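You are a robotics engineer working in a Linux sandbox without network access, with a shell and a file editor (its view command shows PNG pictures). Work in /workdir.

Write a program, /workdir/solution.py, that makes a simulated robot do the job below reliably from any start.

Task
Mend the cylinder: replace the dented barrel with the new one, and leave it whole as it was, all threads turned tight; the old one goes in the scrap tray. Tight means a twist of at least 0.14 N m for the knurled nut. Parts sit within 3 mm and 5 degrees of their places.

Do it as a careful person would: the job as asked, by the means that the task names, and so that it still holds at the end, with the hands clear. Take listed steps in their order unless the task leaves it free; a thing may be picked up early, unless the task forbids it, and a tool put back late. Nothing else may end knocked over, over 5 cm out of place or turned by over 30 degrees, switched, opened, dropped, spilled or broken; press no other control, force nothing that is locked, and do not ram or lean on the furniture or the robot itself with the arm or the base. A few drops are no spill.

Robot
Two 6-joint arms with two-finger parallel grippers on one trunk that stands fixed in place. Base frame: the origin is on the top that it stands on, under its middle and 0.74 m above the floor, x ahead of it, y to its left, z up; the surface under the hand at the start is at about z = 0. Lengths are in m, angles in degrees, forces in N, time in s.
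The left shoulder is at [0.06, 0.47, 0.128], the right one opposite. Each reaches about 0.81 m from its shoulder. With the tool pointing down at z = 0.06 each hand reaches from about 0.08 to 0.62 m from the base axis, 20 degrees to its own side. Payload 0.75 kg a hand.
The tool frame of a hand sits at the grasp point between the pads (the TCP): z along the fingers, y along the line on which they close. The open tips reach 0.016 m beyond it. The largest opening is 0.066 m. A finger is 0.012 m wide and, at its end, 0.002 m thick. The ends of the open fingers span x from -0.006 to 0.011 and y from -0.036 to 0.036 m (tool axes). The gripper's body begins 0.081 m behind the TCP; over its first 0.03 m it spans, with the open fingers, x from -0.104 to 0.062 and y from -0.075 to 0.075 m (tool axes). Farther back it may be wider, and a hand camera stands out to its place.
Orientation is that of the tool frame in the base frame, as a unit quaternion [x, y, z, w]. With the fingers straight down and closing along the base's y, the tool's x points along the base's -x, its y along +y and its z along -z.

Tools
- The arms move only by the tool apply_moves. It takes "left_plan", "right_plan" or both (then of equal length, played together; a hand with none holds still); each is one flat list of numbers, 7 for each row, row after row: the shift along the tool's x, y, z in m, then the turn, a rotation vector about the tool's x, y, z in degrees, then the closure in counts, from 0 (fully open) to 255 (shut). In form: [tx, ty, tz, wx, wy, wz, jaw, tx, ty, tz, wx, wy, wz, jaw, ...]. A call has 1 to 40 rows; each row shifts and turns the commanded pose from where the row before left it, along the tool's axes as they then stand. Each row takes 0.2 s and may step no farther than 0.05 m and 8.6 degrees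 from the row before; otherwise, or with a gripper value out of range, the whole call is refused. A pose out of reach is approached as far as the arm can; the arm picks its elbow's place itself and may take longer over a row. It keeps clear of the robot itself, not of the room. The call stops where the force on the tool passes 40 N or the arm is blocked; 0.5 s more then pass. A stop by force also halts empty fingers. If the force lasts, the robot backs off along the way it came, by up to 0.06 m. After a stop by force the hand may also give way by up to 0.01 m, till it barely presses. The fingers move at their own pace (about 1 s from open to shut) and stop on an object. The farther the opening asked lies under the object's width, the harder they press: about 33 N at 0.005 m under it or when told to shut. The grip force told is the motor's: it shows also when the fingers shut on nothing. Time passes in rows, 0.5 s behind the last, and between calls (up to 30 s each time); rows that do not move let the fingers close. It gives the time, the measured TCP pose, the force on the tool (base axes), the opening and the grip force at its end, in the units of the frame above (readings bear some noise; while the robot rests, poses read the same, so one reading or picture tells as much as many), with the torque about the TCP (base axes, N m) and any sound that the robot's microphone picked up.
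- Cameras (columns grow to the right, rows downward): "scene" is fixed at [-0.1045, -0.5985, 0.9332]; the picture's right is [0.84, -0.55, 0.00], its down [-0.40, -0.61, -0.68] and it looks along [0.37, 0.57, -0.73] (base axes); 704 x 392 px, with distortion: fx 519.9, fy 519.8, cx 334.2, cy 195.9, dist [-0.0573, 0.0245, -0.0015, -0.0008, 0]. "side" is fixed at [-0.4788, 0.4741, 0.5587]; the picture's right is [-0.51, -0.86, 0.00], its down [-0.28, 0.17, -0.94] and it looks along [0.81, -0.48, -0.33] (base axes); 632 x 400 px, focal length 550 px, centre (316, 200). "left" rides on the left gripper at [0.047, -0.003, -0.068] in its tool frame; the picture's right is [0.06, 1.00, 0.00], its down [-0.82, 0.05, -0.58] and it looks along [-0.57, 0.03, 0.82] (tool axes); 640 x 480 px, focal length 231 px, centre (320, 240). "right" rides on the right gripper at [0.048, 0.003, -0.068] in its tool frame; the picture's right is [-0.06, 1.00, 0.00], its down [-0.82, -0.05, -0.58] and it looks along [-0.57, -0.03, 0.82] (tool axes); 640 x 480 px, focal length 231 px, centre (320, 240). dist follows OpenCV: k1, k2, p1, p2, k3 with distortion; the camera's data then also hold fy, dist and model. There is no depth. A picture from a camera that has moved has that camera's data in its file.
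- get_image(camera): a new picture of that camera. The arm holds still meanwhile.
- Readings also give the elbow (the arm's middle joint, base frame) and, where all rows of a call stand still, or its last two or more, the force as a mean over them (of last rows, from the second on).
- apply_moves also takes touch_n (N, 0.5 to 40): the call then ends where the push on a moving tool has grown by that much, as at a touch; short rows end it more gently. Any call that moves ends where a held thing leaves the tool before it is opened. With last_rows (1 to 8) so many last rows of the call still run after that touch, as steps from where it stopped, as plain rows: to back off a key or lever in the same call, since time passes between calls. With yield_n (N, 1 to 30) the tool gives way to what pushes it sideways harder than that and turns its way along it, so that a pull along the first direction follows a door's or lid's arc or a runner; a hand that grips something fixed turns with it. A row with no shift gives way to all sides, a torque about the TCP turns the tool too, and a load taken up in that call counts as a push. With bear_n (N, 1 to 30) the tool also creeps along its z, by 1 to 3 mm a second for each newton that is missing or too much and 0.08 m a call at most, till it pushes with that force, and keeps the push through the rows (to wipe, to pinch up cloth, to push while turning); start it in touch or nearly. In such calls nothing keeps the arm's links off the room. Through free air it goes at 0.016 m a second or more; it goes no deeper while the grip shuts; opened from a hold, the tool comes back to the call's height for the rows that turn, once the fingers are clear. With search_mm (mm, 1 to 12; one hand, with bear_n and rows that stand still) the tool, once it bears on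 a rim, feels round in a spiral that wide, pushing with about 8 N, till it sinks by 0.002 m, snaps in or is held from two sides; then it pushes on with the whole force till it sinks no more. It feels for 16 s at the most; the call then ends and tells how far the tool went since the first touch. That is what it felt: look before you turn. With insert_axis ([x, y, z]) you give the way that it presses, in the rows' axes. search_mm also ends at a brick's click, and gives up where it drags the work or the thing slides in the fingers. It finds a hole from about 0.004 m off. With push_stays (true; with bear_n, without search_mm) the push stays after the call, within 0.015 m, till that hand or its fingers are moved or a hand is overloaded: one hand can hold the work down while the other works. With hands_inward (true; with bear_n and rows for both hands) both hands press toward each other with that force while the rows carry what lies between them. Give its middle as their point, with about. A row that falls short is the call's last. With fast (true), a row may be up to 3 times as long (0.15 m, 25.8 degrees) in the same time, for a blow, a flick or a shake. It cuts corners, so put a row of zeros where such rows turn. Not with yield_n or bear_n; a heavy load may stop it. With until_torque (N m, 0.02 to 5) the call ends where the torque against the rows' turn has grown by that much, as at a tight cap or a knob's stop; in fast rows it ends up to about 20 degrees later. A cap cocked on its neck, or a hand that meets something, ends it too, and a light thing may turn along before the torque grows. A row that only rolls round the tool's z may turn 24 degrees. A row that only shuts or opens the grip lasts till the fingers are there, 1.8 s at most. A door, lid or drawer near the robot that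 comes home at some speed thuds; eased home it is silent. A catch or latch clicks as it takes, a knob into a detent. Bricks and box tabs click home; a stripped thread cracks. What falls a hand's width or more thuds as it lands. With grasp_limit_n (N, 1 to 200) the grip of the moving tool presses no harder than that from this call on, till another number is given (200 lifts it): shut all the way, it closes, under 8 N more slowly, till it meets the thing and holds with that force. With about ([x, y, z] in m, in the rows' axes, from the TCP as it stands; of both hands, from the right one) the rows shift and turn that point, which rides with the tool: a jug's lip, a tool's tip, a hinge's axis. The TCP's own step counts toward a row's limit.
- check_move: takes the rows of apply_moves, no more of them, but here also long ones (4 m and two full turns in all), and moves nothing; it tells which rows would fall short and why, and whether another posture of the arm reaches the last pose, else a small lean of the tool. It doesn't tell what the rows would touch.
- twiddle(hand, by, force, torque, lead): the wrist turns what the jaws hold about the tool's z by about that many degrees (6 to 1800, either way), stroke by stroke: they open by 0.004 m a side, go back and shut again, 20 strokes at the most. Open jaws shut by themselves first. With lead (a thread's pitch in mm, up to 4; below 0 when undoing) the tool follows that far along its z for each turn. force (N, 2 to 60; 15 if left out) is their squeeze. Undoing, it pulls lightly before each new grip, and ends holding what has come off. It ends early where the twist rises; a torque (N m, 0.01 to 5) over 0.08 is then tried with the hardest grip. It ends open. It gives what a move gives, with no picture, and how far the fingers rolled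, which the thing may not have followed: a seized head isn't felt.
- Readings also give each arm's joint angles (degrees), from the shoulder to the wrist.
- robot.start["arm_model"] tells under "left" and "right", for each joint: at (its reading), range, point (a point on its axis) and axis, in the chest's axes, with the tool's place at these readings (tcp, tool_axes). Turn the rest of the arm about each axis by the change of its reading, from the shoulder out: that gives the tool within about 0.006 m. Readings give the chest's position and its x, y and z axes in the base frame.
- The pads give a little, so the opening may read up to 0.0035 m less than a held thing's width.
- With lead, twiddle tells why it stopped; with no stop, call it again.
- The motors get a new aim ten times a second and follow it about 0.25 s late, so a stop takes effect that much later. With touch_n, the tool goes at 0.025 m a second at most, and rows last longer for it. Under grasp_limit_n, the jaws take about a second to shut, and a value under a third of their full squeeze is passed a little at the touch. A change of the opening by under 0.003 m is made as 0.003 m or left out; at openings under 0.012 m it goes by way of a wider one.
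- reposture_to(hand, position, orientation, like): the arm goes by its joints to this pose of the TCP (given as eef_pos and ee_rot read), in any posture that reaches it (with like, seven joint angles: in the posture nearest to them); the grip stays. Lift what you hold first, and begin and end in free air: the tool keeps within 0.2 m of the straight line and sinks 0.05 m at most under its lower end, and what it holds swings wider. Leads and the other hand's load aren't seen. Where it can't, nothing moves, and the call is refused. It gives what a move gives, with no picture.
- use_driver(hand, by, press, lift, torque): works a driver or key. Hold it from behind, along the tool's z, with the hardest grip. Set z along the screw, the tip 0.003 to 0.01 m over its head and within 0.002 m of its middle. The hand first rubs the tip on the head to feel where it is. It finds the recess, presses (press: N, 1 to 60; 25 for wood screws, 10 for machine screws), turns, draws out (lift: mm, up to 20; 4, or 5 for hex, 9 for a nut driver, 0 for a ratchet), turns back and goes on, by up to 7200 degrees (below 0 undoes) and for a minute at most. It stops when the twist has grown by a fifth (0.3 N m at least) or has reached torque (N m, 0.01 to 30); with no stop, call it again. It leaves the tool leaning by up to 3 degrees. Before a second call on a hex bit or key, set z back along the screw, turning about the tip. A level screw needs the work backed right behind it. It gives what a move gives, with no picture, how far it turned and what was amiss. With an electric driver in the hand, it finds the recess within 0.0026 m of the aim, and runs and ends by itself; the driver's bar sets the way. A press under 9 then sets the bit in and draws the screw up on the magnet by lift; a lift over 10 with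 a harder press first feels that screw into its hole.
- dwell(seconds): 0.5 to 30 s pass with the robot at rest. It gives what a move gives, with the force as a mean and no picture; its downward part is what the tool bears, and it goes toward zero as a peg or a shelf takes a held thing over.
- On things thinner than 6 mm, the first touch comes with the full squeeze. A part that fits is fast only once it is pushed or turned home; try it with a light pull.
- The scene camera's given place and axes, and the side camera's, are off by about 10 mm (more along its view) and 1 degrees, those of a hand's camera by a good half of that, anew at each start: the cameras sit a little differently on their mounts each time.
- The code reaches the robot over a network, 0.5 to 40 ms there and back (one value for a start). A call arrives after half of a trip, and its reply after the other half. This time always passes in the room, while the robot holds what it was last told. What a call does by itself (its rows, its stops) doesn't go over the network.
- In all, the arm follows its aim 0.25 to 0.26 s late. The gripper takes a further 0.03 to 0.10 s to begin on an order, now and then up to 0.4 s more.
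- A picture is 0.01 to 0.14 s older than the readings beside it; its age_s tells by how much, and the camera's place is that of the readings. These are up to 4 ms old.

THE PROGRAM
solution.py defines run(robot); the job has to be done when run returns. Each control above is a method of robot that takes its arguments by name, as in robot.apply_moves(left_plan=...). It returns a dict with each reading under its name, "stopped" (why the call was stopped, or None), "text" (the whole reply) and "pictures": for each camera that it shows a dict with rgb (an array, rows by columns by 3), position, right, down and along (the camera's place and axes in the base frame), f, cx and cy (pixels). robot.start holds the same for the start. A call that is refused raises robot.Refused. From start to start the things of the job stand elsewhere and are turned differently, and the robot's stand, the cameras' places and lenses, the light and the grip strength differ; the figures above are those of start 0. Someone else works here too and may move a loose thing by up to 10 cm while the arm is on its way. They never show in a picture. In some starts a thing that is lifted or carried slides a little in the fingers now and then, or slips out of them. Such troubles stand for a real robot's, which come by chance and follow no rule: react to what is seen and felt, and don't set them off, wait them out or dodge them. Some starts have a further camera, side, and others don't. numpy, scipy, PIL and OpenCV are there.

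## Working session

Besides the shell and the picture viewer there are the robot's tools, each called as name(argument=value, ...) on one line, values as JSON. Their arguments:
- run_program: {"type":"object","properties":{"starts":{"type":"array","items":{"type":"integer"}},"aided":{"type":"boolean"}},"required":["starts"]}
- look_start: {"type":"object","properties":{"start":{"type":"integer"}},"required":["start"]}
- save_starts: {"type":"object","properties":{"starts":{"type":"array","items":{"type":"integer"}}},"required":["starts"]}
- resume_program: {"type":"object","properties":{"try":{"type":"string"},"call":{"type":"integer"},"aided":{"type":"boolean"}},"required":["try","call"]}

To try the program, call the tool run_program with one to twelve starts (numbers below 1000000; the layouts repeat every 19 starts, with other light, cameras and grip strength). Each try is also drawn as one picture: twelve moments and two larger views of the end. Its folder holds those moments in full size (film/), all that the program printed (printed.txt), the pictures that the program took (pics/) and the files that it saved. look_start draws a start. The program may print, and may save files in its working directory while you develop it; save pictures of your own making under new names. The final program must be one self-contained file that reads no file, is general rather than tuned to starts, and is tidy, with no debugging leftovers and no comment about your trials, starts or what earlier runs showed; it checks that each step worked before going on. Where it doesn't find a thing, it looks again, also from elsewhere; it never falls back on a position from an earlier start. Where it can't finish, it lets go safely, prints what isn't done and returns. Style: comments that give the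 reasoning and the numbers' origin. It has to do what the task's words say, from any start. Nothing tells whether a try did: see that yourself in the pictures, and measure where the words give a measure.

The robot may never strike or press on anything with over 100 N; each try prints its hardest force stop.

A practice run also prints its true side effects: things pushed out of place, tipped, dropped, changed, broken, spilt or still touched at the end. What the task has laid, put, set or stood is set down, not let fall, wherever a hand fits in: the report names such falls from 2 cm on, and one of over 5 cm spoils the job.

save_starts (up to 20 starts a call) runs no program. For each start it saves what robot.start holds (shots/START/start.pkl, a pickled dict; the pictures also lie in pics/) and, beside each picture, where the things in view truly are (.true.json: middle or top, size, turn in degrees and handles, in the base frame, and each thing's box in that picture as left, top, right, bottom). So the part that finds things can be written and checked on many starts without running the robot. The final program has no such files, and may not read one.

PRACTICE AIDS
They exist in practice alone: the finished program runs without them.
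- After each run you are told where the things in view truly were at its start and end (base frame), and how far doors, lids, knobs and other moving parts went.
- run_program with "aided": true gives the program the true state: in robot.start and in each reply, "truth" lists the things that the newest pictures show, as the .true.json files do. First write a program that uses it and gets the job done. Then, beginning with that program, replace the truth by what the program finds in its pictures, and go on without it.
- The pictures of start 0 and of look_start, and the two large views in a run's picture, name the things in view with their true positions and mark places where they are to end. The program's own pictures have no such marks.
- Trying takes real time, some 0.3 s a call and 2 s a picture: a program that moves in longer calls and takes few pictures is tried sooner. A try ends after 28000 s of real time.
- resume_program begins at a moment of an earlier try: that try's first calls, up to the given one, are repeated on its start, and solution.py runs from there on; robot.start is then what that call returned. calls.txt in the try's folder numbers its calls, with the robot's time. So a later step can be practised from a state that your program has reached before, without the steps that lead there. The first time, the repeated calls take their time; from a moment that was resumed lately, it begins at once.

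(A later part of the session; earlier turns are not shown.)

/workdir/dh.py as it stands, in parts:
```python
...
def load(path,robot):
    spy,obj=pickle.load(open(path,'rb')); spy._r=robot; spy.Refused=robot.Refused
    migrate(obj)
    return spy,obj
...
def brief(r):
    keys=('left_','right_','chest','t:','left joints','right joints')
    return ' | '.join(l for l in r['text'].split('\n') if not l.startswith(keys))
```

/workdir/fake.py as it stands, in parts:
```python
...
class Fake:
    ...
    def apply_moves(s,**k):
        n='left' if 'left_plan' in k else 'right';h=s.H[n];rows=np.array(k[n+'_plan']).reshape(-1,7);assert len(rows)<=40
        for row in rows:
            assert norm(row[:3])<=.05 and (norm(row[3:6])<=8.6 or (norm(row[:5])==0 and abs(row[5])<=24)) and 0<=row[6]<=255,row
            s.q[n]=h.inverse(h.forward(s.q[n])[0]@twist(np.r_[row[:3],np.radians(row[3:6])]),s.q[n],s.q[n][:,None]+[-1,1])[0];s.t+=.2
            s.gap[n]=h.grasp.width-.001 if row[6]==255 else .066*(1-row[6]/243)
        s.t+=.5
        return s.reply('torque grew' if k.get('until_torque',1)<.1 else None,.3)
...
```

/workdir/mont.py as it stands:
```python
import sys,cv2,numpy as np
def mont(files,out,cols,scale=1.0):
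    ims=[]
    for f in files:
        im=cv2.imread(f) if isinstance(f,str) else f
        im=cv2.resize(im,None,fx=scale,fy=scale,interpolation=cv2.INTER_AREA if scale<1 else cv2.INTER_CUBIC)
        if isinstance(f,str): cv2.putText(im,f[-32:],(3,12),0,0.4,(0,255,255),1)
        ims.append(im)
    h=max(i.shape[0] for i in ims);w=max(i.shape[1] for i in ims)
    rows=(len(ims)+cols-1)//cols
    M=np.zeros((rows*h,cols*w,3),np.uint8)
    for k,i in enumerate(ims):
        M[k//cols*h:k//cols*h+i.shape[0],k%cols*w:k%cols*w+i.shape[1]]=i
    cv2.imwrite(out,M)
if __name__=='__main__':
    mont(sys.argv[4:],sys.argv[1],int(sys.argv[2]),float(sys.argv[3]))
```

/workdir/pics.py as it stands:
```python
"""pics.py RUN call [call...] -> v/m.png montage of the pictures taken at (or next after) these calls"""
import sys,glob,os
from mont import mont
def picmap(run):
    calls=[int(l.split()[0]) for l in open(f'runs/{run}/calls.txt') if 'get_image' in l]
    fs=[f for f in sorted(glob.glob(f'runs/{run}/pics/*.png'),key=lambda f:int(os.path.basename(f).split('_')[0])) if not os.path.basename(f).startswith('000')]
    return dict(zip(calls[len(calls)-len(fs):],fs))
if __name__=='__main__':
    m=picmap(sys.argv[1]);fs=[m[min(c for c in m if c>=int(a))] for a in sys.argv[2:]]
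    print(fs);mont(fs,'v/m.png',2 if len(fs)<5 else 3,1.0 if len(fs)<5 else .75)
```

run_program(starts=[38,58,40,53,55,41,44,45,50,51,52,56], aided=true)

```text
start 38: the program ran to its end; ended at 954 s after 534 calls; force stops 1, the hardest at 43 N; side effects: none; picture: runs/028_start38/film.png
truly, at the start (base frame, m): new barrel middle [0.325, 0.144, 0.035], turned -49.0 degrees; end cover middle [0.235, 0.075, 0.149], turned -90.0 degrees; knurled nut middle [0.212, 0.098, 0.17], turned -90.0 degrees; knurled nut middle [0.258, 0.098, 0.17], turned -90.0 degrees; knurled nut middle [0.212, 0.052, 0.17], turned -90.0 degrees; knurled nut middle [0.258, 0.052, 0.17], turned -90.0 degrees; dented barrel middle [0.235, 0.075, 0.105], turned -90.0 degrees; scrap tray top [0.319, -0.163, 0.004], turned -79.0 degrees; leaflet middle [0.512, 0.198, 0.133], turned -83.0 degrees; blue parts tray middle [0.255, 0.395, 0.008], turned -90.0 degrees; scrap tray middle [0.319, -0.163, 0.018], turned -79.0 degrees
truly, at the end (base frame, m): new barrel middle [0.235, 0.075, 0.105], turned -170.0 degrees; end cover middle [0.235, 0.075, 0.149], turned -90.0 degrees; knurled nut middle [0.212, 0.098, 0.176], turned -19.0 degrees; knurled nut middle [0.284, 0.425, 0.014], turned 126.0 degrees; knurled nut middle [0.212, 0.052, 0.176], turned 32.0 degrees; knurled nut middle [0.227, 0.362, 0.014], turned 128.0 degrees; dented barrel middle [0.321, -0.163, 0.039], turned -174.0 degrees; scrap tray top [0.319, -0.163, 0.004], turned -79.0 degrees; scrap tray middle [0.319, -0.163, 0.018], turned -79.0 degrees; leaflet middle [0.512, 0.198, 0.133], turned -83.0 degrees; blue parts tray middle [0.255, 0.393, 0.008], turned -90.0 degrees
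61 the nut 1 has slipped out of the fingers; looking again
95 stopped in row 9 (left hand): the force on the tool passed its limit at 43 N (the readings are from after the stop); the commanded pose is now the measured one; looking again
246 the nut 3 has slipped out of the fingers; looking again
265 the nut 3 is not where it was; looking again
404 the new barrel is not where it was; looking again
FAIL 534 TypeError("can't multiply sequence by non-int of type 'numpy.bool'") ['  File "/workdir/core.py", line 1141, in seats', '    return [part.seat @ shift(z=z) for z in np.arange(0, rise + 1e-6, 3 * MM)] * self.can_take(part)']

start 58: the program ran to its end; ended at 780 s after 467 calls; force stops 0; side effects: none; picture: runs/028_start58/film.png
truly, at the start (base frame, m): new barrel middle [0.35, 0.018, 0.035], turned 38.0 degrees; end cover middle [0.235, 0.125, 0.149], turned -90.0 degrees; knurled nut middle [0.212, 0.148, 0.17], turned -90.0 degrees; knurled nut middle [0.258, 0.148, 0.17], turned -90.0 degrees; knurled nut middle [0.212, 0.102, 0.17], turned -90.0 degrees; knurled nut middle [0.258, 0.102, 0.17], turned -90.0 degrees; dented barrel middle [0.235, 0.125, 0.105], turned -90.0 degrees; scrap tray top [0.182, -0.144, 0.004], turned -91.0 degrees; leaflet middle [0.578, 0.113, 0.133], turned -74.0 degrees; blue parts tray middle [0.255, 0.445, 0.008], turned -90.0 degrees
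truly, at the end (base frame, m): new barrel middle [0.235, 0.125, 0.105], turned 5.0 degrees; end cover middle [0.235, 0.124, 0.149], turned -90.0 degrees; knurled nut middle [0.159, 0.297, 0.01], turned 94.0 degrees; knurled nut middle [0.283, 0.476, 0.014], turned 155.0 degrees; knurled nut middle [0.212, 0.102, 0.176], turned 93.0 degrees; knurled nut middle [0.14, 0.231, 0.01], turned 59.0 degrees; dented barrel middle [0.184, -0.143, 0.039], turned -87.0 degrees; scrap tray top [0.182, -0.144, 0.004], turned -91.0 degrees; scrap tray middle [0.182, -0.144, 0.018], turned -91.0 degrees; leaflet middle [0.578, 0.113, 0.133], turned -74.0 degrees; blue parts tray middle [0.255, 0.445, 0.008], turned -90.0 degrees
269 the end cover has slipped out of the fingers; looking again
FAIL 467 TypeError("can't multiply sequence by non-int of type 'numpy.bool'") ['  File "/workdir/core.py", line 1141, in seats', '    return [part.seat @ shift(z=z) for z in np.arange(0, rise + 1e-6, 3 * MM)] * self.can_take(part)']

start 40: the program ran to its end; ended at 842 s after 498 calls; force stops 0; side effects: none; picture: runs/028_start40/film.png
truly, at the start (base frame, m): new barrel middle [0.234, 0.165, 0.035], turned 92.0 degrees; end cover middle [0.235, 0.025, 0.149], turned -90.0 degrees; knurled nut middle [0.212, 0.048, 0.17], turned -90.0 degrees; knurled nut middle [0.258, 0.048, 0.17], turned -90.0 degrees; knurled nut middle [0.212, 0.002, 0.17], turned -90.0 degrees; knurled nut middle [0.258, 0.002, 0.17], turned -90.0 degrees; dented barrel middle [0.235, 0.025, 0.105], turned -90.0 degrees; scrap tray top [0.236, -0.212, 0.004], turned -100.0 degrees; scrap tray middle [0.236, -0.212, 0.018], turned -100.0 degrees; blue parts tray middle [0.255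, 0.345, 0.008], turned -90.0 degrees; leaflet middle [0.577, 0.093, 0.133], turned -74.0 degrees
truly, at the end (base frame, m): new barrel middle [0.235, 0.025, 0.105], turned 48.0 degrees; end cover middle [0.235, 0.025, 0.149], turned -90.0 degrees; knurled nut middle [0.229, 0.376, 0.014], turned 144.0 degrees; knurled nut middle [0.282, 0.375, 0.014], turned 129.0 degrees; knurled nut middle [0.212, 0.002, 0.176], turned 100.0 degrees; knurled nut middle [0.23, 0.314, 0.014], turned 138.0 degrees; dented barrel middle [0.239, -0.213, 0.039], turned -124.0 degrees; scrap tray top [0.237, -0.211, 0.004], turned -100.0 degrees; scrap tray middle [0.237, -0.211, 0.018], turned -100.0 degrees; leaflet middle [0.577, 0.093, 0.133], turned -74.0 degrees; blue parts tray middle [0.255, 0.345, 0.008], turned -90.0 degrees
304 the dented barrel has slipped out of the fingers; looking again
FAIL 498 TypeError("can't multiply sequence by non-int of type 'numpy.bool'") ['  File "/workdir/core.py", line 1141, in seats', '    return [part.seat @ shift(z=z) for z in np.arange(0, rise + 1e-6, 3 * MM)] * self.can_take(part)']

start 53: the program ran to its end; ended at 1045 s after 574 calls; force stops 0; side effects: none; picture: runs/028_start53/film.png
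truly, at the start (base frame, m): new barrel middle [0.299, -0.003, 0.035], turned -100.0 degrees; end cover middle [0.165, 0.075, 0.149], turned 90.0 degrees; knurled nut middle [0.188, 0.052, 0.17], turned 90.0 degrees; knurled nut middle [0.142, 0.052, 0.17], turned 90.0 degrees; knurled nut middle [0.188, 0.098, 0.17], turned 90.0 degrees; knurled nut middle [0.142, 0.098, 0.17], turned 90.0 degrees; dented barrel middle [0.165, 0.075, 0.105], turned 90.0 degrees; scrap tray top [0.265, 0.226, 0.004], turned 126.0 degrees; scrap tray middle [0.265, 0.226, 0.018], turned 126.0 degrees; blue parts tray middle [0.145, -0.245, 0.008], turned 90.0 degrees
truly, at the end (base frame, m): new barrel middle [0.165, 0.075, 0.105], turned -127.0 degrees; end cover middle [0.165, 0.075, 0.149], turned 90.0 degrees; knurled nut middle [0.308, 0.389, 0.01], turned -99.0 degrees; knurled nut middle [0.142, 0.052, 0.176], turned -40.0 degrees; knurled nut middle [0.214, 0.367, 0.01], turned 166.0 degrees; knurled nut middle [0.263, 0.403, 0.01], turned -63.0 degrees; dented barrel middle [0.264, 0.224, 0.039], turned 129.0 degrees; scrap tray top [0.265, 0.225, 0.004], turned 126.0 degrees; scrap tray middle [0.265, 0.225, 0.018], turned 126.0 degrees; leaflet middle [-0.181, 0.11, 0.133], turned 89.0 degrees; blue parts tray middle [0.145, -0.245, 0.008], turned 90.0 degrees
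113 the nut 2 has slipped out of the fingers; looking again
146 stopped in row 8 (left hand): the held thing left the tool; the commanded pose is now the measured one; looking again
291 the nut 4 has slipped out of the fingers; looking again
327 stopped in row 15 (left hand): the held thing left the tool; the commanded pose is now the measured one; looking again
FAIL 574 TypeError("can't multiply sequence by non-int of type 'numpy.bool'") ['  File "/workdir/core.py", line 1141, in seats', '    return [part.seat @ shift(z=z) for z in np.arange(0, rise + 1e-6, 3 * MM)] * self.can_take(part)']

start 55: the program ran to its end; ended at 863 s after 487 calls; force stops 0; side effects: none; picture: runs/028_start55/film.png
truly, at the start (base frame, m): new barrel middle [0.222, 0.113, 0.035], turned 136.0 degrees; end cover middle [0.185, -0.025, 0.149], turned -90.0 degrees; knurled nut middle [0.162, -0.002, 0.17], turned -90.0 degrees; knurled nut middle [0.208, -0.002, 0.17], turned -90.0 degrees; knurled nut middle [0.162, -0.048, 0.17], turned -90.0 degrees; knurled nut middle [0.208, -0.048, 0.17], turned -90.0 degrees; dented barrel middle [0.185, -0.025, 0.105], turned -90.0 degrees; scrap tray top [0.185, -0.199, 0.004], turned -102.0 degrees; scrap tray middle [0.185, -0.199, 0.018], turned -102.0 degrees; leaflet middle [0.464, 0.043, 0.133], turned -108.0 degrees; blue parts tray middle [0.205, 0.295, 0.008], turned -90.0 degrees
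truly, at the end (base frame, m): new barrel middle [0.185, -0.025, 0.105], turned 111.0 degrees; end cover middle [0.185, -0.025, 0.149], turned -90.0 degrees; knurled nut middle [0.313, -0.305, 0.01], turned -16.0 degrees; knurled nut middle [0.314, -0.229, 0.01], turned 8.0 degrees; knurled nut middle [0.162, -0.048, 0.176], turned 43.0 degrees; knurled nut middle [0.28, -0.35, 0.01], turned 59.0 degrees; dented barrel middle [0.188, -0.197, 0.039], turned -111.0 degrees; scrap tray top [0.186, -0.198, 0.004], turned -102.0 degrees; scrap tray middle [0.186, -0.198, 0.018], turned -102.0 degrees; leaflet middle [0.468, 0.05, 0.133], turned -107.0 degrees; blue parts tray middle [0.205, 0.295, 0.008], turned -90.0 degrees
267 the end cover has slipped out of the fingers; looking again
334 the dented barrel has slipped out of the fingers; looking again
FAIL 487 TypeError("can't multiply sequence by non-int of type 'numpy.bool'") ['  File "/workdir/core.py", line 1141, in seats', '    return [part.seat @ shift(z=z) for z in np.arange(0, rise + 1e-6, 3 * MM)] * self.can_take(part)']

start 41: the program ran to its end; ended at 1074 s after 566 calls; force stops 0; side effects: none; picture: runs/028_start41/film.png
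truly, at the start (base frame, m): new barrel middle [0.149, 0.111, 0.035], turned -29.0 degrees; end cover middle [0.235, 0.125, 0.149], turned -90.0 degrees; knurled nut middle [0.212, 0.148, 0.17], turned -90.0 degrees; knurled nut middle [0.258, 0.148, 0.17], turned -90.0 degrees; knurled nut middle [0.212, 0.102, 0.17], turned -90.0 degrees; knurled nut middle [0.258, 0.102, 0.17], turned -90.0 degrees; dented barrel middle [0.235, 0.125, 0.105], turned -90.0 degrees; scrap tray top [0.237, -0.172, 0.004], turned -123.0 degrees; blue parts tray middle [0.255, 0.445, 0.008], turned -90.0 degrees; leaflet middle [0.524, 0.049, 0.133], turned -82.0 degrees; scrap tray middle [0.237, -0.172, 0.018], turned -123.0 degrees
truly, at the end (base frame, m): new barrel middle [0.235, 0.125, 0.105], turned 69.0 degrees; end cover middle [0.235, 0.125, 0.149], turned -90.0 degrees; knurled nut middle [0.142, 0.277, 0.01], turned 90.0 degrees; knurled nut middle [0.283, 0.475, 0.014], turned 169.0 degrees; knurled nut middle [0.285, 0.409, 0.014], turned 135.0 degrees; knurled nut middle [0.211, 0.299, 0.01], turned 97.0 degrees; dented barrel middle [0.238, -0.175, 0.039], turned 15.0 degrees; scrap tray top [0.237, -0.172, 0.004], turned -123.0 degrees; leaflet middle [0.524, 0.049, 0.133], turned -82.0 degrees; scrap tray middle [0.237, -0.172, 0.018], turned -123.0 degrees; blue parts tray middle [0.257, 0.444, 0.008], turned -90.0 degrees
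319 stopped in row 9 (left hand): the held thing left the tool; the commanded pose is now the measured one; looking again
390 the new barrel is not where it was; looking again
553 the nut 1 has slipped out of the fingers; looking again
FAIL 566 TypeError("can't multiply sequence by non-int of type 'numpy.bool'") ['  File "/workdir/core.py", line 1141, in seats', '    return [part.seat @ shift(z=z) for z in np.arange(0, rise + 1e-6, 3 * MM)] * self.can_take(part)']

start 44: the program ran to its end; ended at 759 s after 430 calls; force stops 0; side effects: none; picture: runs/028_start44/film.png
truly, at the start (base frame, m): new barrel middle [0.045, 0.178, 0.035], turned -60.0 degrees; end cover middle [0.235, 0.125, 0.149], turned -90.0 degrees; knurled nut middle [0.212, 0.148, 0.17], turned -90.0 degrees; knurled nut middle [0.258, 0.148, 0.17], turned -90.0 degrees; knurled nut middle [0.212, 0.102, 0.17], turned -90.0 degrees; knurled nut middle [0.258, 0.102, 0.17], turned -90.0 degrees; dented barrel middle [0.235, 0.125, 0.105], turned -90.0 degrees; scrap tray top [0.174, -0.162, 0.004], turned -94.0 degrees; leaflet middle [0.503, 0.181, 0.133], turned -107.0 degrees; blue parts tray middle [0.255, 0.445, 0.008], turned -90.0 degrees
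truly, at the end (base frame, m): new barrel middle [0.235, 0.125, 0.105], turned -69.0 degrees; end cover middle [0.236, 0.125, 0.149], turned -90.0 degrees; knurled nut middle [0.16, 0.293, 0.01], turned 86.0 degrees; knurled nut middle [0.283, 0.475, 0.014], turned 150.0 degrees; knurled nut middle [0.212, 0.102, 0.176], turned 82.0 degrees; knurled nut middle [0.138, 0.229, 0.01], turned 58.0 degrees; dented barrel middle [0.17, -0.162, 0.039], turned -103.0 degrees; scrap tray top [0.174, -0.162, 0.004], turned -94.0 degrees; leaflet middle [0.503, 0.181, 0.133], turned -107.0 degrees; scrap tray middle [0.174, -0.162, 0.018], turned -94.0 degrees; blue parts tray middle [0.255, 0.445, 0.008], turned -90.0 degrees
352 the end cover has slipped out of the fingers; looking again
FAIL 430 TypeError("can't multiply sequence by non-int of type 'numpy.bool'") ['  File "/workdir/core.py", line 1141, in seats', '    return [part.seat @ shift(z=z) for z in np.arange(0, rise + 1e-6, 3 * MM)] * self.can_take(part)']

start 45: the program ran to its end; ended at 998 s after 438 calls; force stops 0; side effects: cyl barrel is still touched; picture: runs/028_start45/film.png
truly, at the start (base frame, m): new barrel middle [0.133, 0.096, 0.035], turned 112.0 degrees; end cover middle [0.235, 0.025, 0.149], turned -90.0 degrees; knurled nut middle [0.212, 0.048, 0.17], turned -90.0 degrees; knurled nut middle [0.258, 0.048, 0.17], turned -90.0 degrees; knurled nut middle [0.212, 0.002, 0.17], turned -90.0 degrees; knurled nut middle [0.258, 0.002, 0.17], turned -90.0 degrees; dented barrel middle [0.235, 0.025, 0.105], turned -90.0 degrees; scrap tray top [0.25, -0.25, 0.004], turned -77.0 degrees; scrap tray middle [0.25, -0.25, 0.018], turned -77.0 degrees; blue parts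 tray middle [0.255, 0.345, 0.008], turned -90.0 degrees
truly, at the end (base frame, m): new barrel middle [0.072, 0.023, 0.026], turned 19.0 degrees; end cover middle [0.174, 0.183, 0.014], turned -90.0 degrees; knurled nut middle [0.283, 0.375, 0.014], turned 141.0 degrees; knurled nut middle [0.229, 0.374, 0.014], turned 137.0 degrees; knurled nut middle [0.282, 0.313, 0.014], turned 134.0 degrees; knurled nut middle [0.228, 0.313, 0.014], turned 139.0 degrees; dented barrel middle [0.252, -0.248, 0.039], turned -131.0 degrees; scrap tray top [0.251, -0.249, 0.004], turned -77.0 degrees; leaflet middle [0.595, 0.106, 0.133], turned -99.0 degrees; blue parts tray middle [0.255, 0.345, 0.008], turned -90.0 degrees; scrap tray middle [0.251, -0.249, 0.018], turned -77.0 degrees
337 the new barrel has slipped out of the fingers; looking again
350 no hand reaches the new barrel; looking again
372 no hand reaches the new barrel; looking again
383 no hand reaches the new barrel; looking again
394 no hand reaches the new barrel; looking again
405 no hand reaches the new barrel; looking again
427 no hand reaches the new barrel; looking again
438 no hand reaches the new barrel; looking again
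FAIL 438 Trouble('gave up on the new barrel') ['    r=f(s,*a,**k)', '  File "/workdir/core.py", line 1788, in persist']

start 50: the program ran to its end; ended at 883 s after 519 calls; force stops 0; side effects: none; picture: runs/028_start50/film.png
truly, at the start (base frame, m): new barrel middle [0.333, 0.11, 0.035], turned -66.0 degrees; end cover middle [0.235, 0.125, 0.149], turned -90.0 degrees; knurled nut middle [0.212, 0.148, 0.17], turned -90.0 degrees; knurled nut middle [0.258, 0.148, 0.17], turned -90.0 degrees; knurled nut middle [0.212, 0.102, 0.17], turned -90.0 degrees; knurled nut middle [0.258, 0.102, 0.17], turned -90.0 degrees; dented barrel middle [0.235, 0.125, 0.105], turned -90.0 degrees; scrap tray top [0.225, -0.17, 0.004], turned -97.0 degrees; blue parts tray middle [0.255, 0.445, 0.008], turned -90.0 degrees; leaflet middle [0.552, 0.024, 0.133], turned -80.0 degrees; scrap tray middle [0.225, -0.17, 0.018], turned -97.0 degrees
truly, at the end (base frame, m): new barrel middle [0.235, 0.125, 0.105], turned -8.0 degrees; end cover middle [0.236, 0.125, 0.149], turned -90.0 degrees; knurled nut middle [0.161, 0.296, 0.01], turned 93.0 degrees; knurled nut middle [0.283, 0.475, 0.014], turned 150.0 degrees; knurled nut middle [0.212, 0.102, 0.176], turned 72.0 degrees; knurled nut middle [0.127, 0.245, 0.01], turned 49.0 degrees; dented barrel middle [0.228, -0.175, 0.039], turned 13.0 degrees; scrap tray top [0.225, -0.17, 0.004], turned -97.0 degrees; scrap tray middle [0.225, -0.17, 0.018], turned -97.0 degrees; leaflet middle [0.552, 0.024, 0.133], turned -80.0 degrees; blue parts tray middle [0.255, 0.445, 0.008], turned -90.0 degrees
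320 the new barrel has slipped out of the fingers; looking again
FAIL 519 TypeError("can't multiply sequence by non-int of type 'numpy.bool'") ['  File "/workdir/core.py", line 1141, in seats', '    return [part.seat @ shift(z=z) for z in np.arange(0, rise + 1e-6, 3 * MM)] * self.can_take(part)']

start 51: the program ran to its end; ended at 748 s after 439 calls; force stops 0; side effects: none; picture: runs/028_start51/film.png
truly, at the start (base frame, m): new barrel middle [0.089, 0.168, 0.035], turned 77.0 degrees; end cover middle [0.235, 0.075, 0.149], turned -90.0 degrees; knurled nut middle [0.212, 0.098, 0.17], turned -90.0 degrees; knurled nut middle [0.258, 0.098, 0.17], turned -90.0 degrees; knurled nut middle [0.212, 0.052, 0.17], turned -90.0 degrees; knurled nut middle [0.258, 0.052, 0.17], turned -90.0 degrees; dented barrel middle [0.235, 0.075, 0.105], turned -90.0 degrees; scrap tray top [0.136, -0.129, 0.004], turned -90.0 degrees; blue parts tray middle [0.255, 0.395, 0.008], turned -90.0 degrees; leaflet middle [0.516, 0.134, 0.133], turned -89.0 degrees
truly, at the end (base frame, m): new barrel middle [0.235, 0.075, 0.105], turned 104.0 degrees; end cover middle [0.235, 0.074, 0.149], turned -90.0 degrees; knurled nut middle [0.231, 0.366, 0.014], turned 135.0 degrees; knurled nut middle [0.284, 0.425, 0.014], turned 144.0 degrees; knurled nut middle [0.212, 0.052, 0.176], turned 85.0 degrees; knurled nut middle [0.161, 0.249, 0.01], turned 95.0 degrees; dented barrel middle [0.14, -0.134, 0.039], turned -111.0 degrees; scrap tray top [0.136, -0.129, 0.004], turned -90.0 degrees; scrap tray middle [0.136, -0.129, 0.018], turned -90.0 degrees; leaflet middle [0.516, 0.134, 0.133], turned -89.0 degrees; blue parts tray middle [0.257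, 0.394, 0.008], turned -90.0 degrees
358 the end cover has slipped out of the fingers; looking again
FAIL 439 TypeError("can't multiply sequence by non-int of type 'numpy.bool'") ['  File "/workdir/core.py", line 1141, in seats', '    return [part.seat @ shift(z=z) for z in np.arange(0, rise + 1e-6, 3 * MM)] * self.can_take(part)']

start 52: the program ran to its end; ended at 725 s after 429 calls; force stops 0; side effects: none; picture: runs/028_start52/film.png
truly, at the start (base frame, m): new barrel middle [0.097, 0.154, 0.035], turned -128.0 degrees; end cover middle [0.235, 0.125, 0.149], turned -90.0 degrees; knurled nut middle [0.212, 0.148, 0.17], turned -90.0 degrees; knurled nut middle [0.258, 0.148, 0.17], turned -90.0 degrees; knurled nut middle [0.212, 0.102, 0.17], turned -90.0 degrees; knurled nut middle [0.258, 0.102, 0.17], turned -90.0 degrees; dented barrel middle [0.235, 0.125, 0.105], turned -90.0 degrees; scrap tray top [0.163, -0.111, 0.004], turned -89.0 degrees; blue parts tray middle [0.255, 0.445, 0.008], turned -90.0 degrees; leaflet middle [0.505, 0.07, 0.133], turned -88.0 degrees
truly, at the end (base frame, m): new barrel middle [0.235, 0.125, 0.105], turned -76.0 degrees; end cover middle [0.235, 0.125, 0.149], turned -90.0 degrees; knurled nut middle [0.159, 0.296, 0.01], turned 91.0 degrees; knurled nut middle [0.285, 0.475, 0.014], turned 151.0 degrees; knurled nut middle [0.212, 0.102, 0.176], turned 96.0 degrees; knurled nut middle [0.143, 0.232, 0.01], turned 52.0 degrees; dented barrel middle [0.161, -0.113, 0.039], turned -116.0 degrees; scrap tray top [0.163, -0.111, 0.004], turned -89.0 degrees; scrap tray middle [0.163, -0.111, 0.018], turned -89.0 degrees; leaflet middle [0.505, 0.07, 0.133], turned -88.0 degrees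; blue parts tray middle [0.255, 0.445, 0.008], turned -90.0 degrees
FAIL 429 TypeError("can't multiply sequence by non-int of type 'numpy.bool'") ['  File "/workdir/core.py", line 1141, in seats', '    return [part.seat @ shift(z=z) for z in np.arange(0, rise + 1e-6, 3 * MM)] * self.can_take(part)']

start 56: the program ran to its end; ended at 772 s after 435 calls; force stops 0; side effects: none; picture: runs/028_start56/film.png
truly, at the start (base frame, m): new barrel middle [0.154, 0.081, 0.035], turned 99.0 degrees; end cover middle [0.235, 0.125, 0.149], turned -90.0 degrees; knurled nut middle [0.212, 0.148, 0.17], turned -90.0 degrees; knurled nut middle [0.258, 0.148, 0.17], turned -90.0 degrees; knurled nut middle [0.212, 0.102, 0.17], turned -90.0 degrees; knurled nut middle [0.258, 0.102, 0.17], turned -90.0 degrees; dented barrel middle [0.235, 0.125, 0.105], turned -90.0 degrees; scrap tray top [0.139, -0.108, 0.004], turned -92.0 degrees; leaflet middle [0.485, 0.219, 0.133], turned -78.0 degrees; blue parts tray middle [0.255, 0.445, 0.008], turned -90.0 degrees
truly, at the end (base frame, m): new barrel middle [0.235, 0.125, 0.105], turned 25.0 degrees; end cover middle [0.236, 0.125, 0.149], turned -90.0 degrees; knurled nut middle [0.155, 0.295, 0.01], turned 88.0 degrees; knurled nut middle [0.283, 0.414, 0.014], turned 142.0 degrees; knurled nut middle [0.284, 0.473, 0.014], turned 148.0 degrees; knurled nut middle [0.138, 0.23, 0.01], turned 61.0 degrees; dented barrel middle [0.14, -0.107, 0.039], turned -125.0 degrees; scrap tray top [0.139, -0.108, 0.004], turned -92.0 degrees; leaflet middle [0.485, 0.219, 0.133], turned -78.0 degrees; scrap tray middle [0.139, -0.108, 0.018], turned -92.0 degrees; blue parts tray middle [0.255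, 0.445, 0.008], turned -90.0 degrees
422 the nut 1 has slipped out of the fingers; looking again
FAIL 435 TypeError("can't multiply sequence by non-int of type 'numpy.bool'") ['  File "/workdir/core.py", line 1141, in seats', '    return [part.seat @ shift(z=z) for z in np.arange(0, rise + 1e-6, 3 * MM)] * self.can_take(part)']
```

```bash
cd /workdir; show(){ awk -v a=$2 -v b=$3 '$1+0>=a && $1+0<=b' runs/028_start$1/log.txt | grep -v 'locate left True\|locate right True' | cut -c1-170; }; echo 38; show 38 56 128; echo; show 38 244 290;  echo 53; show 53 110 175
```

```text
38
56 t148   felt 0.9 2 off [-0.5 -0.3 -0.9]
57 t150  DROP nut 1 (0.218 0.040 0.1858 -67)
61 t153 SAY the nut 1 has slipped out of the fingers; looking again
61 t153  RECOVER 0.0
63 t156  SURVEY
73 t179  surveyed ['(0.329 -0.173 0.0000 -78)', '(0.255 0.384 0.0000 -89)'] (0.240 0.064 0.0000 1) (0.003 -0.015 0.0000 0)
73 t179   search nut 1  0.90 (0.218 0.040 0.1655 1)
77 t185   search nut 1 near 0.91 (0.218 0.040 0.1659 1)
77 t185  TAKE nut 1 left turn 291 tilt 0  (0.218 0.040 0.1659 1)
82 t190    confirm nut 1 True 0.91 [0.0 0.0 -0.9|0.0 0.0 0.0] True rise 5.0
87 t196   felt 0.0 5 off [ 0.8  0.5 -1. ]
95 t207 SAY stopped in row 9 (left hand): the force on the tool passed its limit at 43 N (the readings are from after the stop); the commanded pose is now the measured on
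95 t207  RECOVER 0.0
97 t210  SURVEY
108 t235  surveyed ['(0.329 -0.173 0.0000 -78)', '(0.254 0.383 0.0000 -88)'] (0.240 0.064 0.0000 1) (0.003 -0.015 0.0000 0)
108 t235   search nut 1  0.89 (0.219 0.040 0.1619 1)
112 t242   search nut 1 near 0.91 (0.218 0.040 0.1655 1)
112 t242  TAKE nut 1 left turn 270 tilt 0  (0.218 0.040 0.1655 1)
117 t248    confirm nut 1 True 0.91 [0.0 0.0 0.1|0.0 0.0 0.0] True rise 5.7
122 t253   felt 0.0 5 off [-0.1  0.4 -0.4]
124 t260     stroke -168 -0.03 gap 0.0209
126 t269     stroke -168 -0.03 gap 0.0205

246 t504 SAY the nut 3 has slipped out of the fingers; looking again
246 t504  RECOVER 0.0
248 t506  SURVEY
258 t530  surveyed ['(0.330 -0.173 0.0000 -77)', '(0.254 0.383 0.0000 -89)'] (0.240 0.064 0.0000 1) (0.002 -0.016 0.0000 0)
258 t530   search nut 3  0.92 (0.281 0.352 0.0042 1)
262 t538   search nut 3 near 0.63 (0.291 0.346 0.0037 axis 137 TIP 47)
262 t538  TAKE nut 3 left turn 180 tilt 45  (0.291 0.346 0.0037 axis 137 TIP 47)
265 t544    confirm nut 3 False 0.58
265 t544 SAY the nut 3 is not where it was; looking again
265 t544  RECOVER 0.0329
267 t547  SURVEY
278 t573  surveyed ['(0.330 -0.173 0.0000 -77)', '(0.255 0.380 0.0000 -89)'] (0.240 0.064 0.0000 1) (0.002 -0.016 0.0000 0)
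278 t573   search nut 3  0.96 (0.281 0.352 0.0042 1)
282 t583   search nut 3 near 0.94 (0.282 0.352 0.0039 1)
282 t583 STEP 3 nut 4 to one side
282 t583  TAKE nut 4 left turn 297 tilt 0  (0.264 0.041 0.1600 1)
287 t592    confirm nut 4 True 0.92 [0.0 0.0 0.0|0.0 0.0 0.0] True rise 0.0
53
113 t285 SAY the nut 2 has slipped out of the fingers; looking again
113 t285  RECOVER 0.0
115 t288  SURVEY
125 t311  surveyed ['(0.276 0.227 0.0000 -55)', '(0.146 -0.240 0.0000 88)'] (0.174 0.078 0.0000 -1) (0.005 0.005 0.0000 0)
125 t311   search nut 2  0.86 (0.196 0.096 0.1626 -1)
129 t318   search nut 2 near 0.86 (0.197 0.100 0.1653 -1)
129 t318  TAKE nut 2 left turn 291 tilt 0  (0.197 0.101 0.1653 -1)
134 t325    confirm nut 2 True 0.94 [0.0 0.0 0.3|0.0 0.0 0.0] True rise 5.6
138 t329   felt 0.0 4 off [-0.6  0.  -2.4]
146 t340 SAY stopped in row 8 (left hand): the held thing left the tool; the commanded pose is now the measured one; looking again
146 t340  RECOVER 0.0
148 t344  SURVEY
159 t369  surveyed ['(0.276 0.227 0.0000 -55)', '(0.146 -0.240 0.0000 88)'] (0.174 0.078 0.0000 -1) (0.005 0.005 0.0000 0)
159 t369   search nut 2  0.86 (0.197 0.100 0.1634 -1)
163 t376   search nut 2 near 0.82 (0.198 0.100 0.1658 -1)
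163 t376  TAKE nut 2 left turn 270 tilt 0  (0.197 0.101 0.1658 -1)
168 t382    confirm nut 2 True 0.84 [0.0 0.0 -0.2|0.0 0.0 0.0] True rise 5.6
173 t388   felt 0.7 5 off [ 0.3 -0.1  0.7]
175 t396     stroke -168 -0.04 gap 0.0201
```

```bash
cd /workdir && cat an3.py | head -30; python3 an3.py 028_start38 86 97 | cut -c1-200; echo; python3 an3.py 028_start53 138 148 | cut -c1-200;  python3 an3.py 028_start53 173 182 | cut -c1-200; python3 pics.py 028_start38 258 262 265 282
```

```text
from dh import *
import sys
def show(run,a,b,hand=None,text=False):
    L=pickle.load(open(f'/workdir/runs/{run}/calls.pkl','rb'))
    for n,k,arg,r in L:
        if not a<=n<=b: continue
        if k!='apply_moves': print(n,k,arg);continue
        h='left' if 'left_plan' in arg else 'right'
        rows=np.array(arg[h+'_plan']).reshape(-1,7)
        T=np.eye(4)
        for row in rows: T=T@twist(np.r_[row[:3],np.radians(row[3:6])])
        d=untwist(T)
        print(n,h[0],'t%.1f'%r['t'],len(rows),{k:v for k,v in arg.items() if 'plan' not in k},'sum',np.round(d[:3]*1e3,1),np.round(np.degrees(d[3:]),1),'pos',np.round(np.array(r[h+'_eef_pos'])*1e3,1),'q',np.array(r[h+'_joint angles'])[[0,1,3,4,5,6]],'F',r[h+'_force'],(r['stopped'] or '')[:30])
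        if text: print('     ',brief(r)[:600])
if __name__=='__main__': show(sys.argv[1],int(sys.argv[2]),int(sys.argv[3]),text=len(sys.argv)>4)
86 l t195.0 3 {} sum [  2.7   0.4 -11. ] [ 0.3 -2.2 -0.3] pos [219.8  57.9 186.2] q [70.2 18.2 73.5 -3.  90.7  4.3] F [2.9, -9.2, 2.9] 
87 l t196.1 3 {} sum [-2.5 -0.6 21. ] [-0.4  2.1  0.3] pos [220.5  58.5 180.4] q [70.2 18.4 74.3 -3.2 89.9  4.3] F [-0.3, 1.6, 0.4] 
88 l t197.0 2 {} sum [  0.1  -1.4 -10.5] [ 0.3 -1.   0.1] pos [219.4  58.5 180.6] q [70.3 18.4 74.2 -3.2 90.2  4.3] F [-2.0, 4.6, -3.6] 
89 l t197.9 2 {} sum [-1.   2.2  0.5] [-0.1 -0.5 -0.2] pos [219.6  57.5 181.3] q [70.3 18.4 74.1 -3.1 90.   4.3] F [-0.8, -0.8, 0.5] 
90 l t200.5 10 {} sum [0. 0. 0.] [  0.    0.  172.1] pos [220.6  57.6 181.9] q [  70.1   18.4   74.    -3.1   90.  -167.5] F [0.9, -1.4, 0.6] 
91 l t201.4 2 {} sum [-2.5  2.   2.6] [-0.1 -0.5 -0.3] pos [220.1  57.2 180.9] q [  70.2   18.4   74.2   -3.1   89.7 -167.4] F [2.7, -5.1, 2.2] 
92 l t202.3 2 {} sum [-1.1 -0.5 -2.1] [ 0.2 -0.3  0.1] pos [219.2  59.3 180.9] q [  70.2   18.4   74.2   -3.1   90.4 -167.4] F [-0.9, 3.6, -2.9] 
93 l t203.2 2 {} sum [ 2.7 -0.2 -0.5] [-0.1  0.7 -0. ] pos [219.3  57.9 181.2] q [  70.2   18.4   74.2   -3.    90.  -167.6] F [-0.5, 0.4, 0.9] 
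94 l t205.8 18 {} sum [0. 0. 0.] [ 0.   0.  24.4] pos [229.1  72.2 182.1] q [ 69.   17.9  74.9  -4.4  92.  -48.9] F [1.1, -0.1, 0.0] stopped in row 9 (left hand): 
95 reposture_to {'hand': 'left', 'position': [0.22981059844812485, 0.07127365822891191, 0.1947266633741177], 'like': [68.97140752368998, 16.83917821962014, 0.0, 74.02431512693818, -4.425148203385039, 
96 l t208.2 2 {} sum [0. 0. 0.] [0. 0. 0.] pos [230.9  72.8 182.1] q [ 68.9  17.9  74.9  -4.7  91.9 -49.1] F [1.7, -5.8, 1.0] 
97 l t209.6 4 {} sum [  1.2   2.3 -14.1] [0.5 0.7 0.2] pos [231.3  73.2 199.4] q [ 68.9  18.1  71.3  -4.9  95.7 -49.3] F [-3.8, 7.8, -3.4] 

138 l t329.4 3 {} sum [-2.6  0.  20.6] [0.  2.2 0.1] pos [191.7 103.8 182.5] q [70.1  7.7 89.1  0.2 85.5  0.7] F [-0.8, 0.1, 1.2] 
139 l t330.4 2 {} sum [ -0.4   0.8 -10.5] [-0.2 -0.9 -0.4] pos [193.1 105.3 183.8] q [70.   7.7 88.8  0.  86.1  1. ] F [-1.8, 3.6, -3.2] 
140 l t331.3 2 {} sum [-1.9 -3.  -1.7] [ 0.2 -0.8  0.7] pos [193.  103.3 184.6] q [70.   7.7 88.7  0.  85.7  0.9] F [0.1, -0.5, -0.5] 
141 l t332.2 2 {} sum [3.3 0.1 1.3] [-0.1  0.8 -0.1] pos [192.1 104.6 184.9] q [70.1  7.7 88.7  0.  86.2  0.9] F [-0.6, 1.8, -1.8] 
142 l t333.2 2 {} sum [-1.8  0.6  0.2] [-0.  -0.6 -0.1] pos [192.3 104.  185.1] q [70.1  7.6 88.6  0.  86.   0.9] F [1.1, 0.5, -0.2] 
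143 l t335.7 10 {} sum [0. 0. 0.] [  0.   0. 169.] pos [192.  102.9 185.3] q [  70.2    7.6   88.6    0.1   85.7 -168. ] F [-0.5, 0.7, -0.9] 
144 l t336.7 2 {} sum [-1.3 -1.2  3.6] [-0.2 -0.3 -0.1] pos [192.  103.3 182.7] q [  70.2    7.6   89.1    0.1   85.3 -168. ] F [1.0, -5.6, 3.0] 
145 l t339.4 18 {} sum [0. 0. 0.] [ 0.   0.  23.8] pos [211.4 115.1 184.1] q [ 68.    7.2  89.5  -2.2  85.9 -26.6] F [1.5, -0.7, 0.3] stopped in row 8 (left hand): 
146 reposture_to {'hand': 'left', 'position': [0.21172809921714844, 0.11408258981958191, 0.19354666549845206], 'like': [67.94900827144187, 6.19623532641872, 0.0, 88.8986847224816, -2.0878992221009955,
147 l t342.5 2 {} sum [0. 0. 0.] [0. 0. 0.] pos [223.  120.2 185.1] q [ 66.8   7.2  89.3  -3.4  86.1 -26.8] F [6.4, 5.7, 0.6] 
148 l t343.9 4 {} sum [  8.3  10.7 -29.8] [-1.6 -0.4 -0.7] pos [221.9 119.5 206.5] q [ 66.9   6.7  85.8  -3.2  89.8 -27. ] F [-0.3, 0.5, -4.6] 
173 l t388.3 3 {} sum [ 0.8 -0.3 -0.4] [-0.2 -0.7 -0.4] pos [192.4 103.9 185.4] q [ 70.1   7.5  88.8   0.   85.7 -20.1] F [1.2, -2.9, 3.1] 
174 l t390.6 9 {} sum [0. 0. 0.] [  0.   0. 148.] pos [191.8 103.9 184.7] q [  70.1    7.5   88.9    0.2   85.6 -167.7] F [-0.9, 0.1, 1.2] 
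175 l t395.6 18 {} sum [0. 0. 0.] [ 0.  0. 24.] pos [192.2 103.5 184.3] q [ 70.1   7.4  89.1   0.2  85.3 168.1] F [2.0, -5.0, 5.0] 
176 l t400.7 18 {} sum [0. 0. 0.] [  0.   0. -24.] pos [192.1 104.3 184.1] q [  70.1    7.4   89.1    0.1   85.5 -167.5] F [-0.2, 0.4, -0.4] 
177 l t405.1 18 {} sum [0. 0. 0.] [ 0.  0. 24.] pos [192.1 104.1 184.1] q [ 70.1   7.4  89.1   0.2  85.4 167.8] F [0.9, -3.4, 4.8] 
178 l t409.9 18 {} sum [0. 0. 0.] [  0.   0. -24.] pos [191.9 104.3 184. ] q [  70.1    7.4   89.1    0.2   85.5 -167.7] F [-0.6, 0.3, 0.9] 
179 l t414.2 18 {} sum [0. 0. 0.] [ 0.  0. 24.] pos [192.2 104.4 184. ] q [ 70.    7.4  89.1   0.2  85.5 168.1] F [1.1, 0.4, 2.0] 
180 l t417.1 11 {} sum [0. 0. 0.] [  -0.   -0. -172.] pos [191.8 104.3 184. ] q [ 70.1   7.5  89.1   0.2  85.6 -19.8] F [-1.0, 1.1, 0.1] 
181 l t418.3 2 {} sum [0. 0. 0.] [0. 0. 0.] pos [191.9 104.3 184. ] q [ 70.1   7.5  89.1   0.2  85.6 -19.8] F [0.4, -0.9, 0.8] 
182 l t419.4 3 {} sum [  1.    0.9 -16.9] [-0.6 -1.6  0.2] pos [192.2 104.6 189.3] q [ 69.9   7.3  88.3   0.3  86.4 -20.4] F [0.6, -2.2, -1.9] 
['runs/028_start38/pics/298_left.png', 'runs/028_start38/pics/303_left.png', 'runs/028_start38/pics/306_left.png', 'runs/028_start38/pics/324_left.png']
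```

View /workdir/v/m.png

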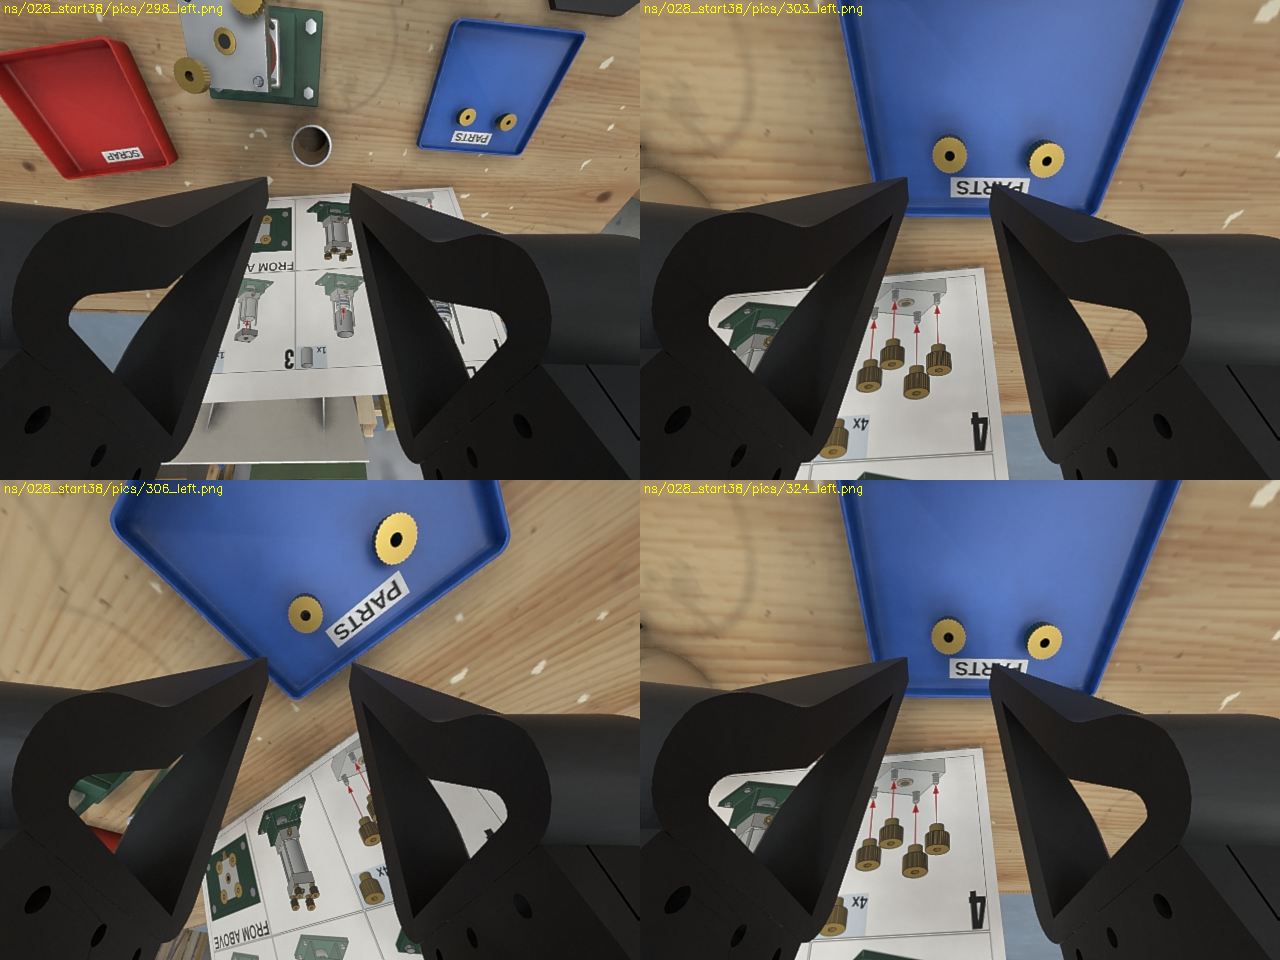

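```bash
cd /workdir && python3 - <<'E'
from dh import *
for run,a,b in (('028_start38',50,130),('028_start53',105,176),('028_start53',285,360)):
    L=pickle.load(open(f'runs/{run}/calls.pkl','rb'));print(run);last=None
    for n,k,arg,r in L:
        if a<=n<=b:
            if r.get('truth'):
                s=[(t['centre'],t['yaw'],t['tilt']) for t in r['truth'] if 'nut' in t['name'] and t['centre'][2]>.172]
                if s!=last: print(n,s);last=s
            if k=='apply_moves' and (r['stopped'] or len(arg['left_plan'])==18*7 and n>a+30): print('  ',n,r['left_moment'],r['left_finger_gap'],r['left_gripper_force'],brief(r)[:150] if r['stopped'] else '')
E
```

```text
028_start38
50 [([0.212, 0.052, 0.176], 119.0, 0)]
52 [([0.212, 0.052, 0.176], 95.0, 1)]
53 [([0.212, 0.052, 0.176], 95.0, 0)]
55 [([0.211, 0.052, 0.181], 95.0, 1)]
56 [([0.211, 0.052, 0.187], 95.0, 1)]
57 [([0.212, 0.052, 0.196], 95.0, 1)]
58 [([0.212, 0.052, 0.176], 97.0, 0)]
94 [([0.212, 0.052, 0.176], 87.0, 0)]
   94 [0.22, 0.18, 0.07] 0.0061 32.6 stops so far: 1, the hardest at 43 N | stopped in row 9 (left hand): the force on the tool passed its limit at 43 N (the readings are from after the s
95 [([0.212, 0.052, 0.176], 61.0, 0)]
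124 [([0.212, 0.052, 0.176], 37.0, 0)]
   124 [-0.17, -0.03, -0.04] 0.0209 33.0 
   125 [-0.14, -0.06, 0.02] 0.0328 0.0 
126 [([0.212, 0.052, 0.177], 12.0, 0)]
   126 [-0.13, -0.02, -0.04] 0.0205 33.0 
127 [([0.212, 0.052, 0.176], 13.0, 0)]
   127 [-0.02, -0.03, 0.05] 0.0326 0.1 
130 [([0.212, 0.052, 0.176], -12.0, 1)]
   130 [-0.01, -0.04, -0.01] 0.0203 33.2 
028_start53
105 [([0.188, 0.098, 0.176], -99.0, 0)]
106 [([0.188, 0.098, 0.176], -98.0, 0)]
107 [([0.189, 0.098, 0.182], -98.0, 1)]
108 [([0.188, 0.098, 0.189], -99.0, 1)]
109 [([0.188, 0.098, 0.194], -98.0, 1)]
110 [([0.188, 0.098, 0.176], -98.0, 0)]
145 [([0.188, 0.098, 0.176], 160.0, 0)]
   145 [-0.13, -0.05, 0.04] 0.0 25.5 stopped in row 8 (left hand): the held thing left the tool; the commanded pose is now the measured one
147 [([0.188, 0.098, 0.176], -162.0, 0)]
148 [([0.188, 0.098, 0.176], -160.0, 0)]
175 [([0.188, 0.098, 0.176], 174.0, 0)]
   175 [0.1, 0.06, -0.04] 0.0201 33.2 
   176 [-0.02, -0.01, -0.02] 0.0321 0.0 
028_start53
285 [([0.188, 0.052, 0.184], -88.0, 0)]
286 [([0.188, 0.052, 0.189], -88.0, 0)]
287 [([0.188, 0.052, 0.194], -88.0, 0)]
288 [([0.188, 0.052, 0.176], -82.0, 0)]
326 [([0.188, 0.052, 0.176], -134.0, 0)]
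   326 [-0.12, -0.13, 0.03] 0.0 25.8 stopped in row 15 (left hand): the held thing left the tool; the commanded pose is now the measured one
328 [([0.188, 0.052, 0.176], -94.0, 0)]
359 [([0.188, 0.052, 0.176], -119.0, 1)]
   359 [0.13, 0.09, 0.01] 0.0205 33.2 
360 [([0.188, 0.052, 0.176], -121.0, 0)]
   360 [-0.12, -0.01, 0.02] 0.0325 0.0 
```

```bash
cd /workdir && cat > solution.py <<'E'
import numpy as np
def run(robot):
    def nut(r): return [(t['centre'],t['yaw'],t['tilt']) for t in r.get('truth') or [] if 'nut' in t['name'] and t['centre'][2]>.172]
    def do(rows,tag):
        r=robot.apply_moves(left_plan=[float(x) for row in rows for x in row])
        print(tag,np.round(np.array(r['left_eef_pos'])*1e3,1),r['left_joint angles'][6],r['left_force'],r['left_moment'][2],r['left_finger_gap'],nut(r),(r['stopped'] or '')[:40])
        return r['stopped']
    do([[0]*6+[255]]*2,'shut')
    for k in range(9):
        if do([[0]*5+[-20,255]],k): break
E
grep -n "^93 \|^94 " runs/028_start38/calls.txt | cut -c1-250
```

```text
93:93 203.2 s apply_moves
94:94 205.8 s apply_moves
```

resume_program(try="028_start38", call=93, aided=true)

```text
start 38: the program ran to its end; ended at 211 s after 10 calls; force stops 0; side effects: cyl nut3 is still touched; picture: runs/029_start38/film.png
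truly, at the start (base frame, m): new barrel middle [0.325, 0.144, 0.035], turned -49.0 degrees; end cover middle [0.235, 0.075, 0.149], turned -90.0 degrees; knurled nut middle [0.212, 0.098, 0.17], turned -90.0 degrees; knurled nut middle [0.258, 0.098, 0.17], turned -90.0 degrees; knurled nut middle [0.212, 0.052, 0.17], turned -90.0 degrees; knurled nut middle [0.258, 0.052, 0.17], turned -90.0 degrees; dented barrel middle [0.235, 0.075, 0.105], turned -90.0 degrees; scrap tray top [0.319, -0.163, 0.004], turned -79.0 degrees; leaflet middle [0.512, 0.198, 0.133], turned -83.0 degrees; blue parts tray middle [0.255, 0.395, 0.008], turned -90.0 degrees; scrap tray middle [0.319, -0.163, 0.018], turned -79.0 degrees
truly, at the end (base frame, m): new barrel middle [0.325, 0.144, 0.035], turned -49.0 degrees; end cover middle [0.235, 0.075, 0.149], turned -90.0 degrees; knurled nut middle [0.212, 0.098, 0.17], turned -90.0 degrees; knurled nut middle [0.258, 0.098, 0.17], turned -90.0 degrees; knurled nut middle [0.212, 0.052, 0.176], turned -121.0 degrees; knurled nut middle [0.258, 0.052, 0.17], turned -90.0 degrees; dented barrel middle [0.235, 0.075, 0.105], turned -90.0 degrees; scrap tray top [0.319, -0.163, 0.004], turned -79.0 degrees; scrap tray middle [0.319, -0.163, 0.018], turned -79.0 degrees; leaflet middle [0.512, 0.198, 0.133], turned -83.0 degrees; blue parts tray middle [0.255, 0.395, 0.008], turned -90.0 degrees
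shut [219.8  57.7 181. ] -167.6 [0.6, 0.4, 0.3] -0.02 0.0205 [([0.212, 0.052, 0.176], 97.0, 0)] 
0 [220.3  57.2 181. ] -148.8 [2.5, -1.4, 0.1] -0.11 0.0203 [([0.212, 0.052, 0.176], 98.0, 0)] 
1 [222.3  56.8 181.3] -128.8 [3.3, -1.4, 0.3] -0.26 0.0205 [([0.212, 0.052, 0.176], 98.0, 0)] 
2 [222.1  57.6 181.1] -107.9 [0.3, 3.2, -0.5] -0.06 0.0205 [([0.212, 0.052, 0.176], 119.0, 0)] 
3 [222.2  58.1 181.2] -88.3 [0.1, 4.1, -0.9] -0.05 0.0205 [([0.212, 0.052, 0.176], 139.0, 0)] 
4 [221.9  58.7 181.4] -68.2 [-0.2, 5.9, -0.1] -0.08 0.0205 [([0.212, 0.052, 0.176], 159.0, 0)] 
5 [221.4  59.6 181.5] -48.4 [-1.1, 7.8, -0.5] -0.04 0.0205 [([0.212, 0.052, 0.176], 179.0, 0)] 
6 [220.4  59.8 181.5] -28.2 [-2.0, 8.5, -0.6] -0.07 0.0205 [([0.212, 0.052, 0.176], -161.0, 0)] 
7 [219.6  60.  181.3] -8.2 [-1.7, 4.5, 4.1] 0.01 0.0205 [([0.212, 0.052, 0.176], -141.0, 0)] 
8 [218.9  59.6 181.5] 12.0 [-2.8, 8.3, 0.3] -0.03 0.0205 [([0.212, 0.052, 0.176], -121.0, 0)]
```

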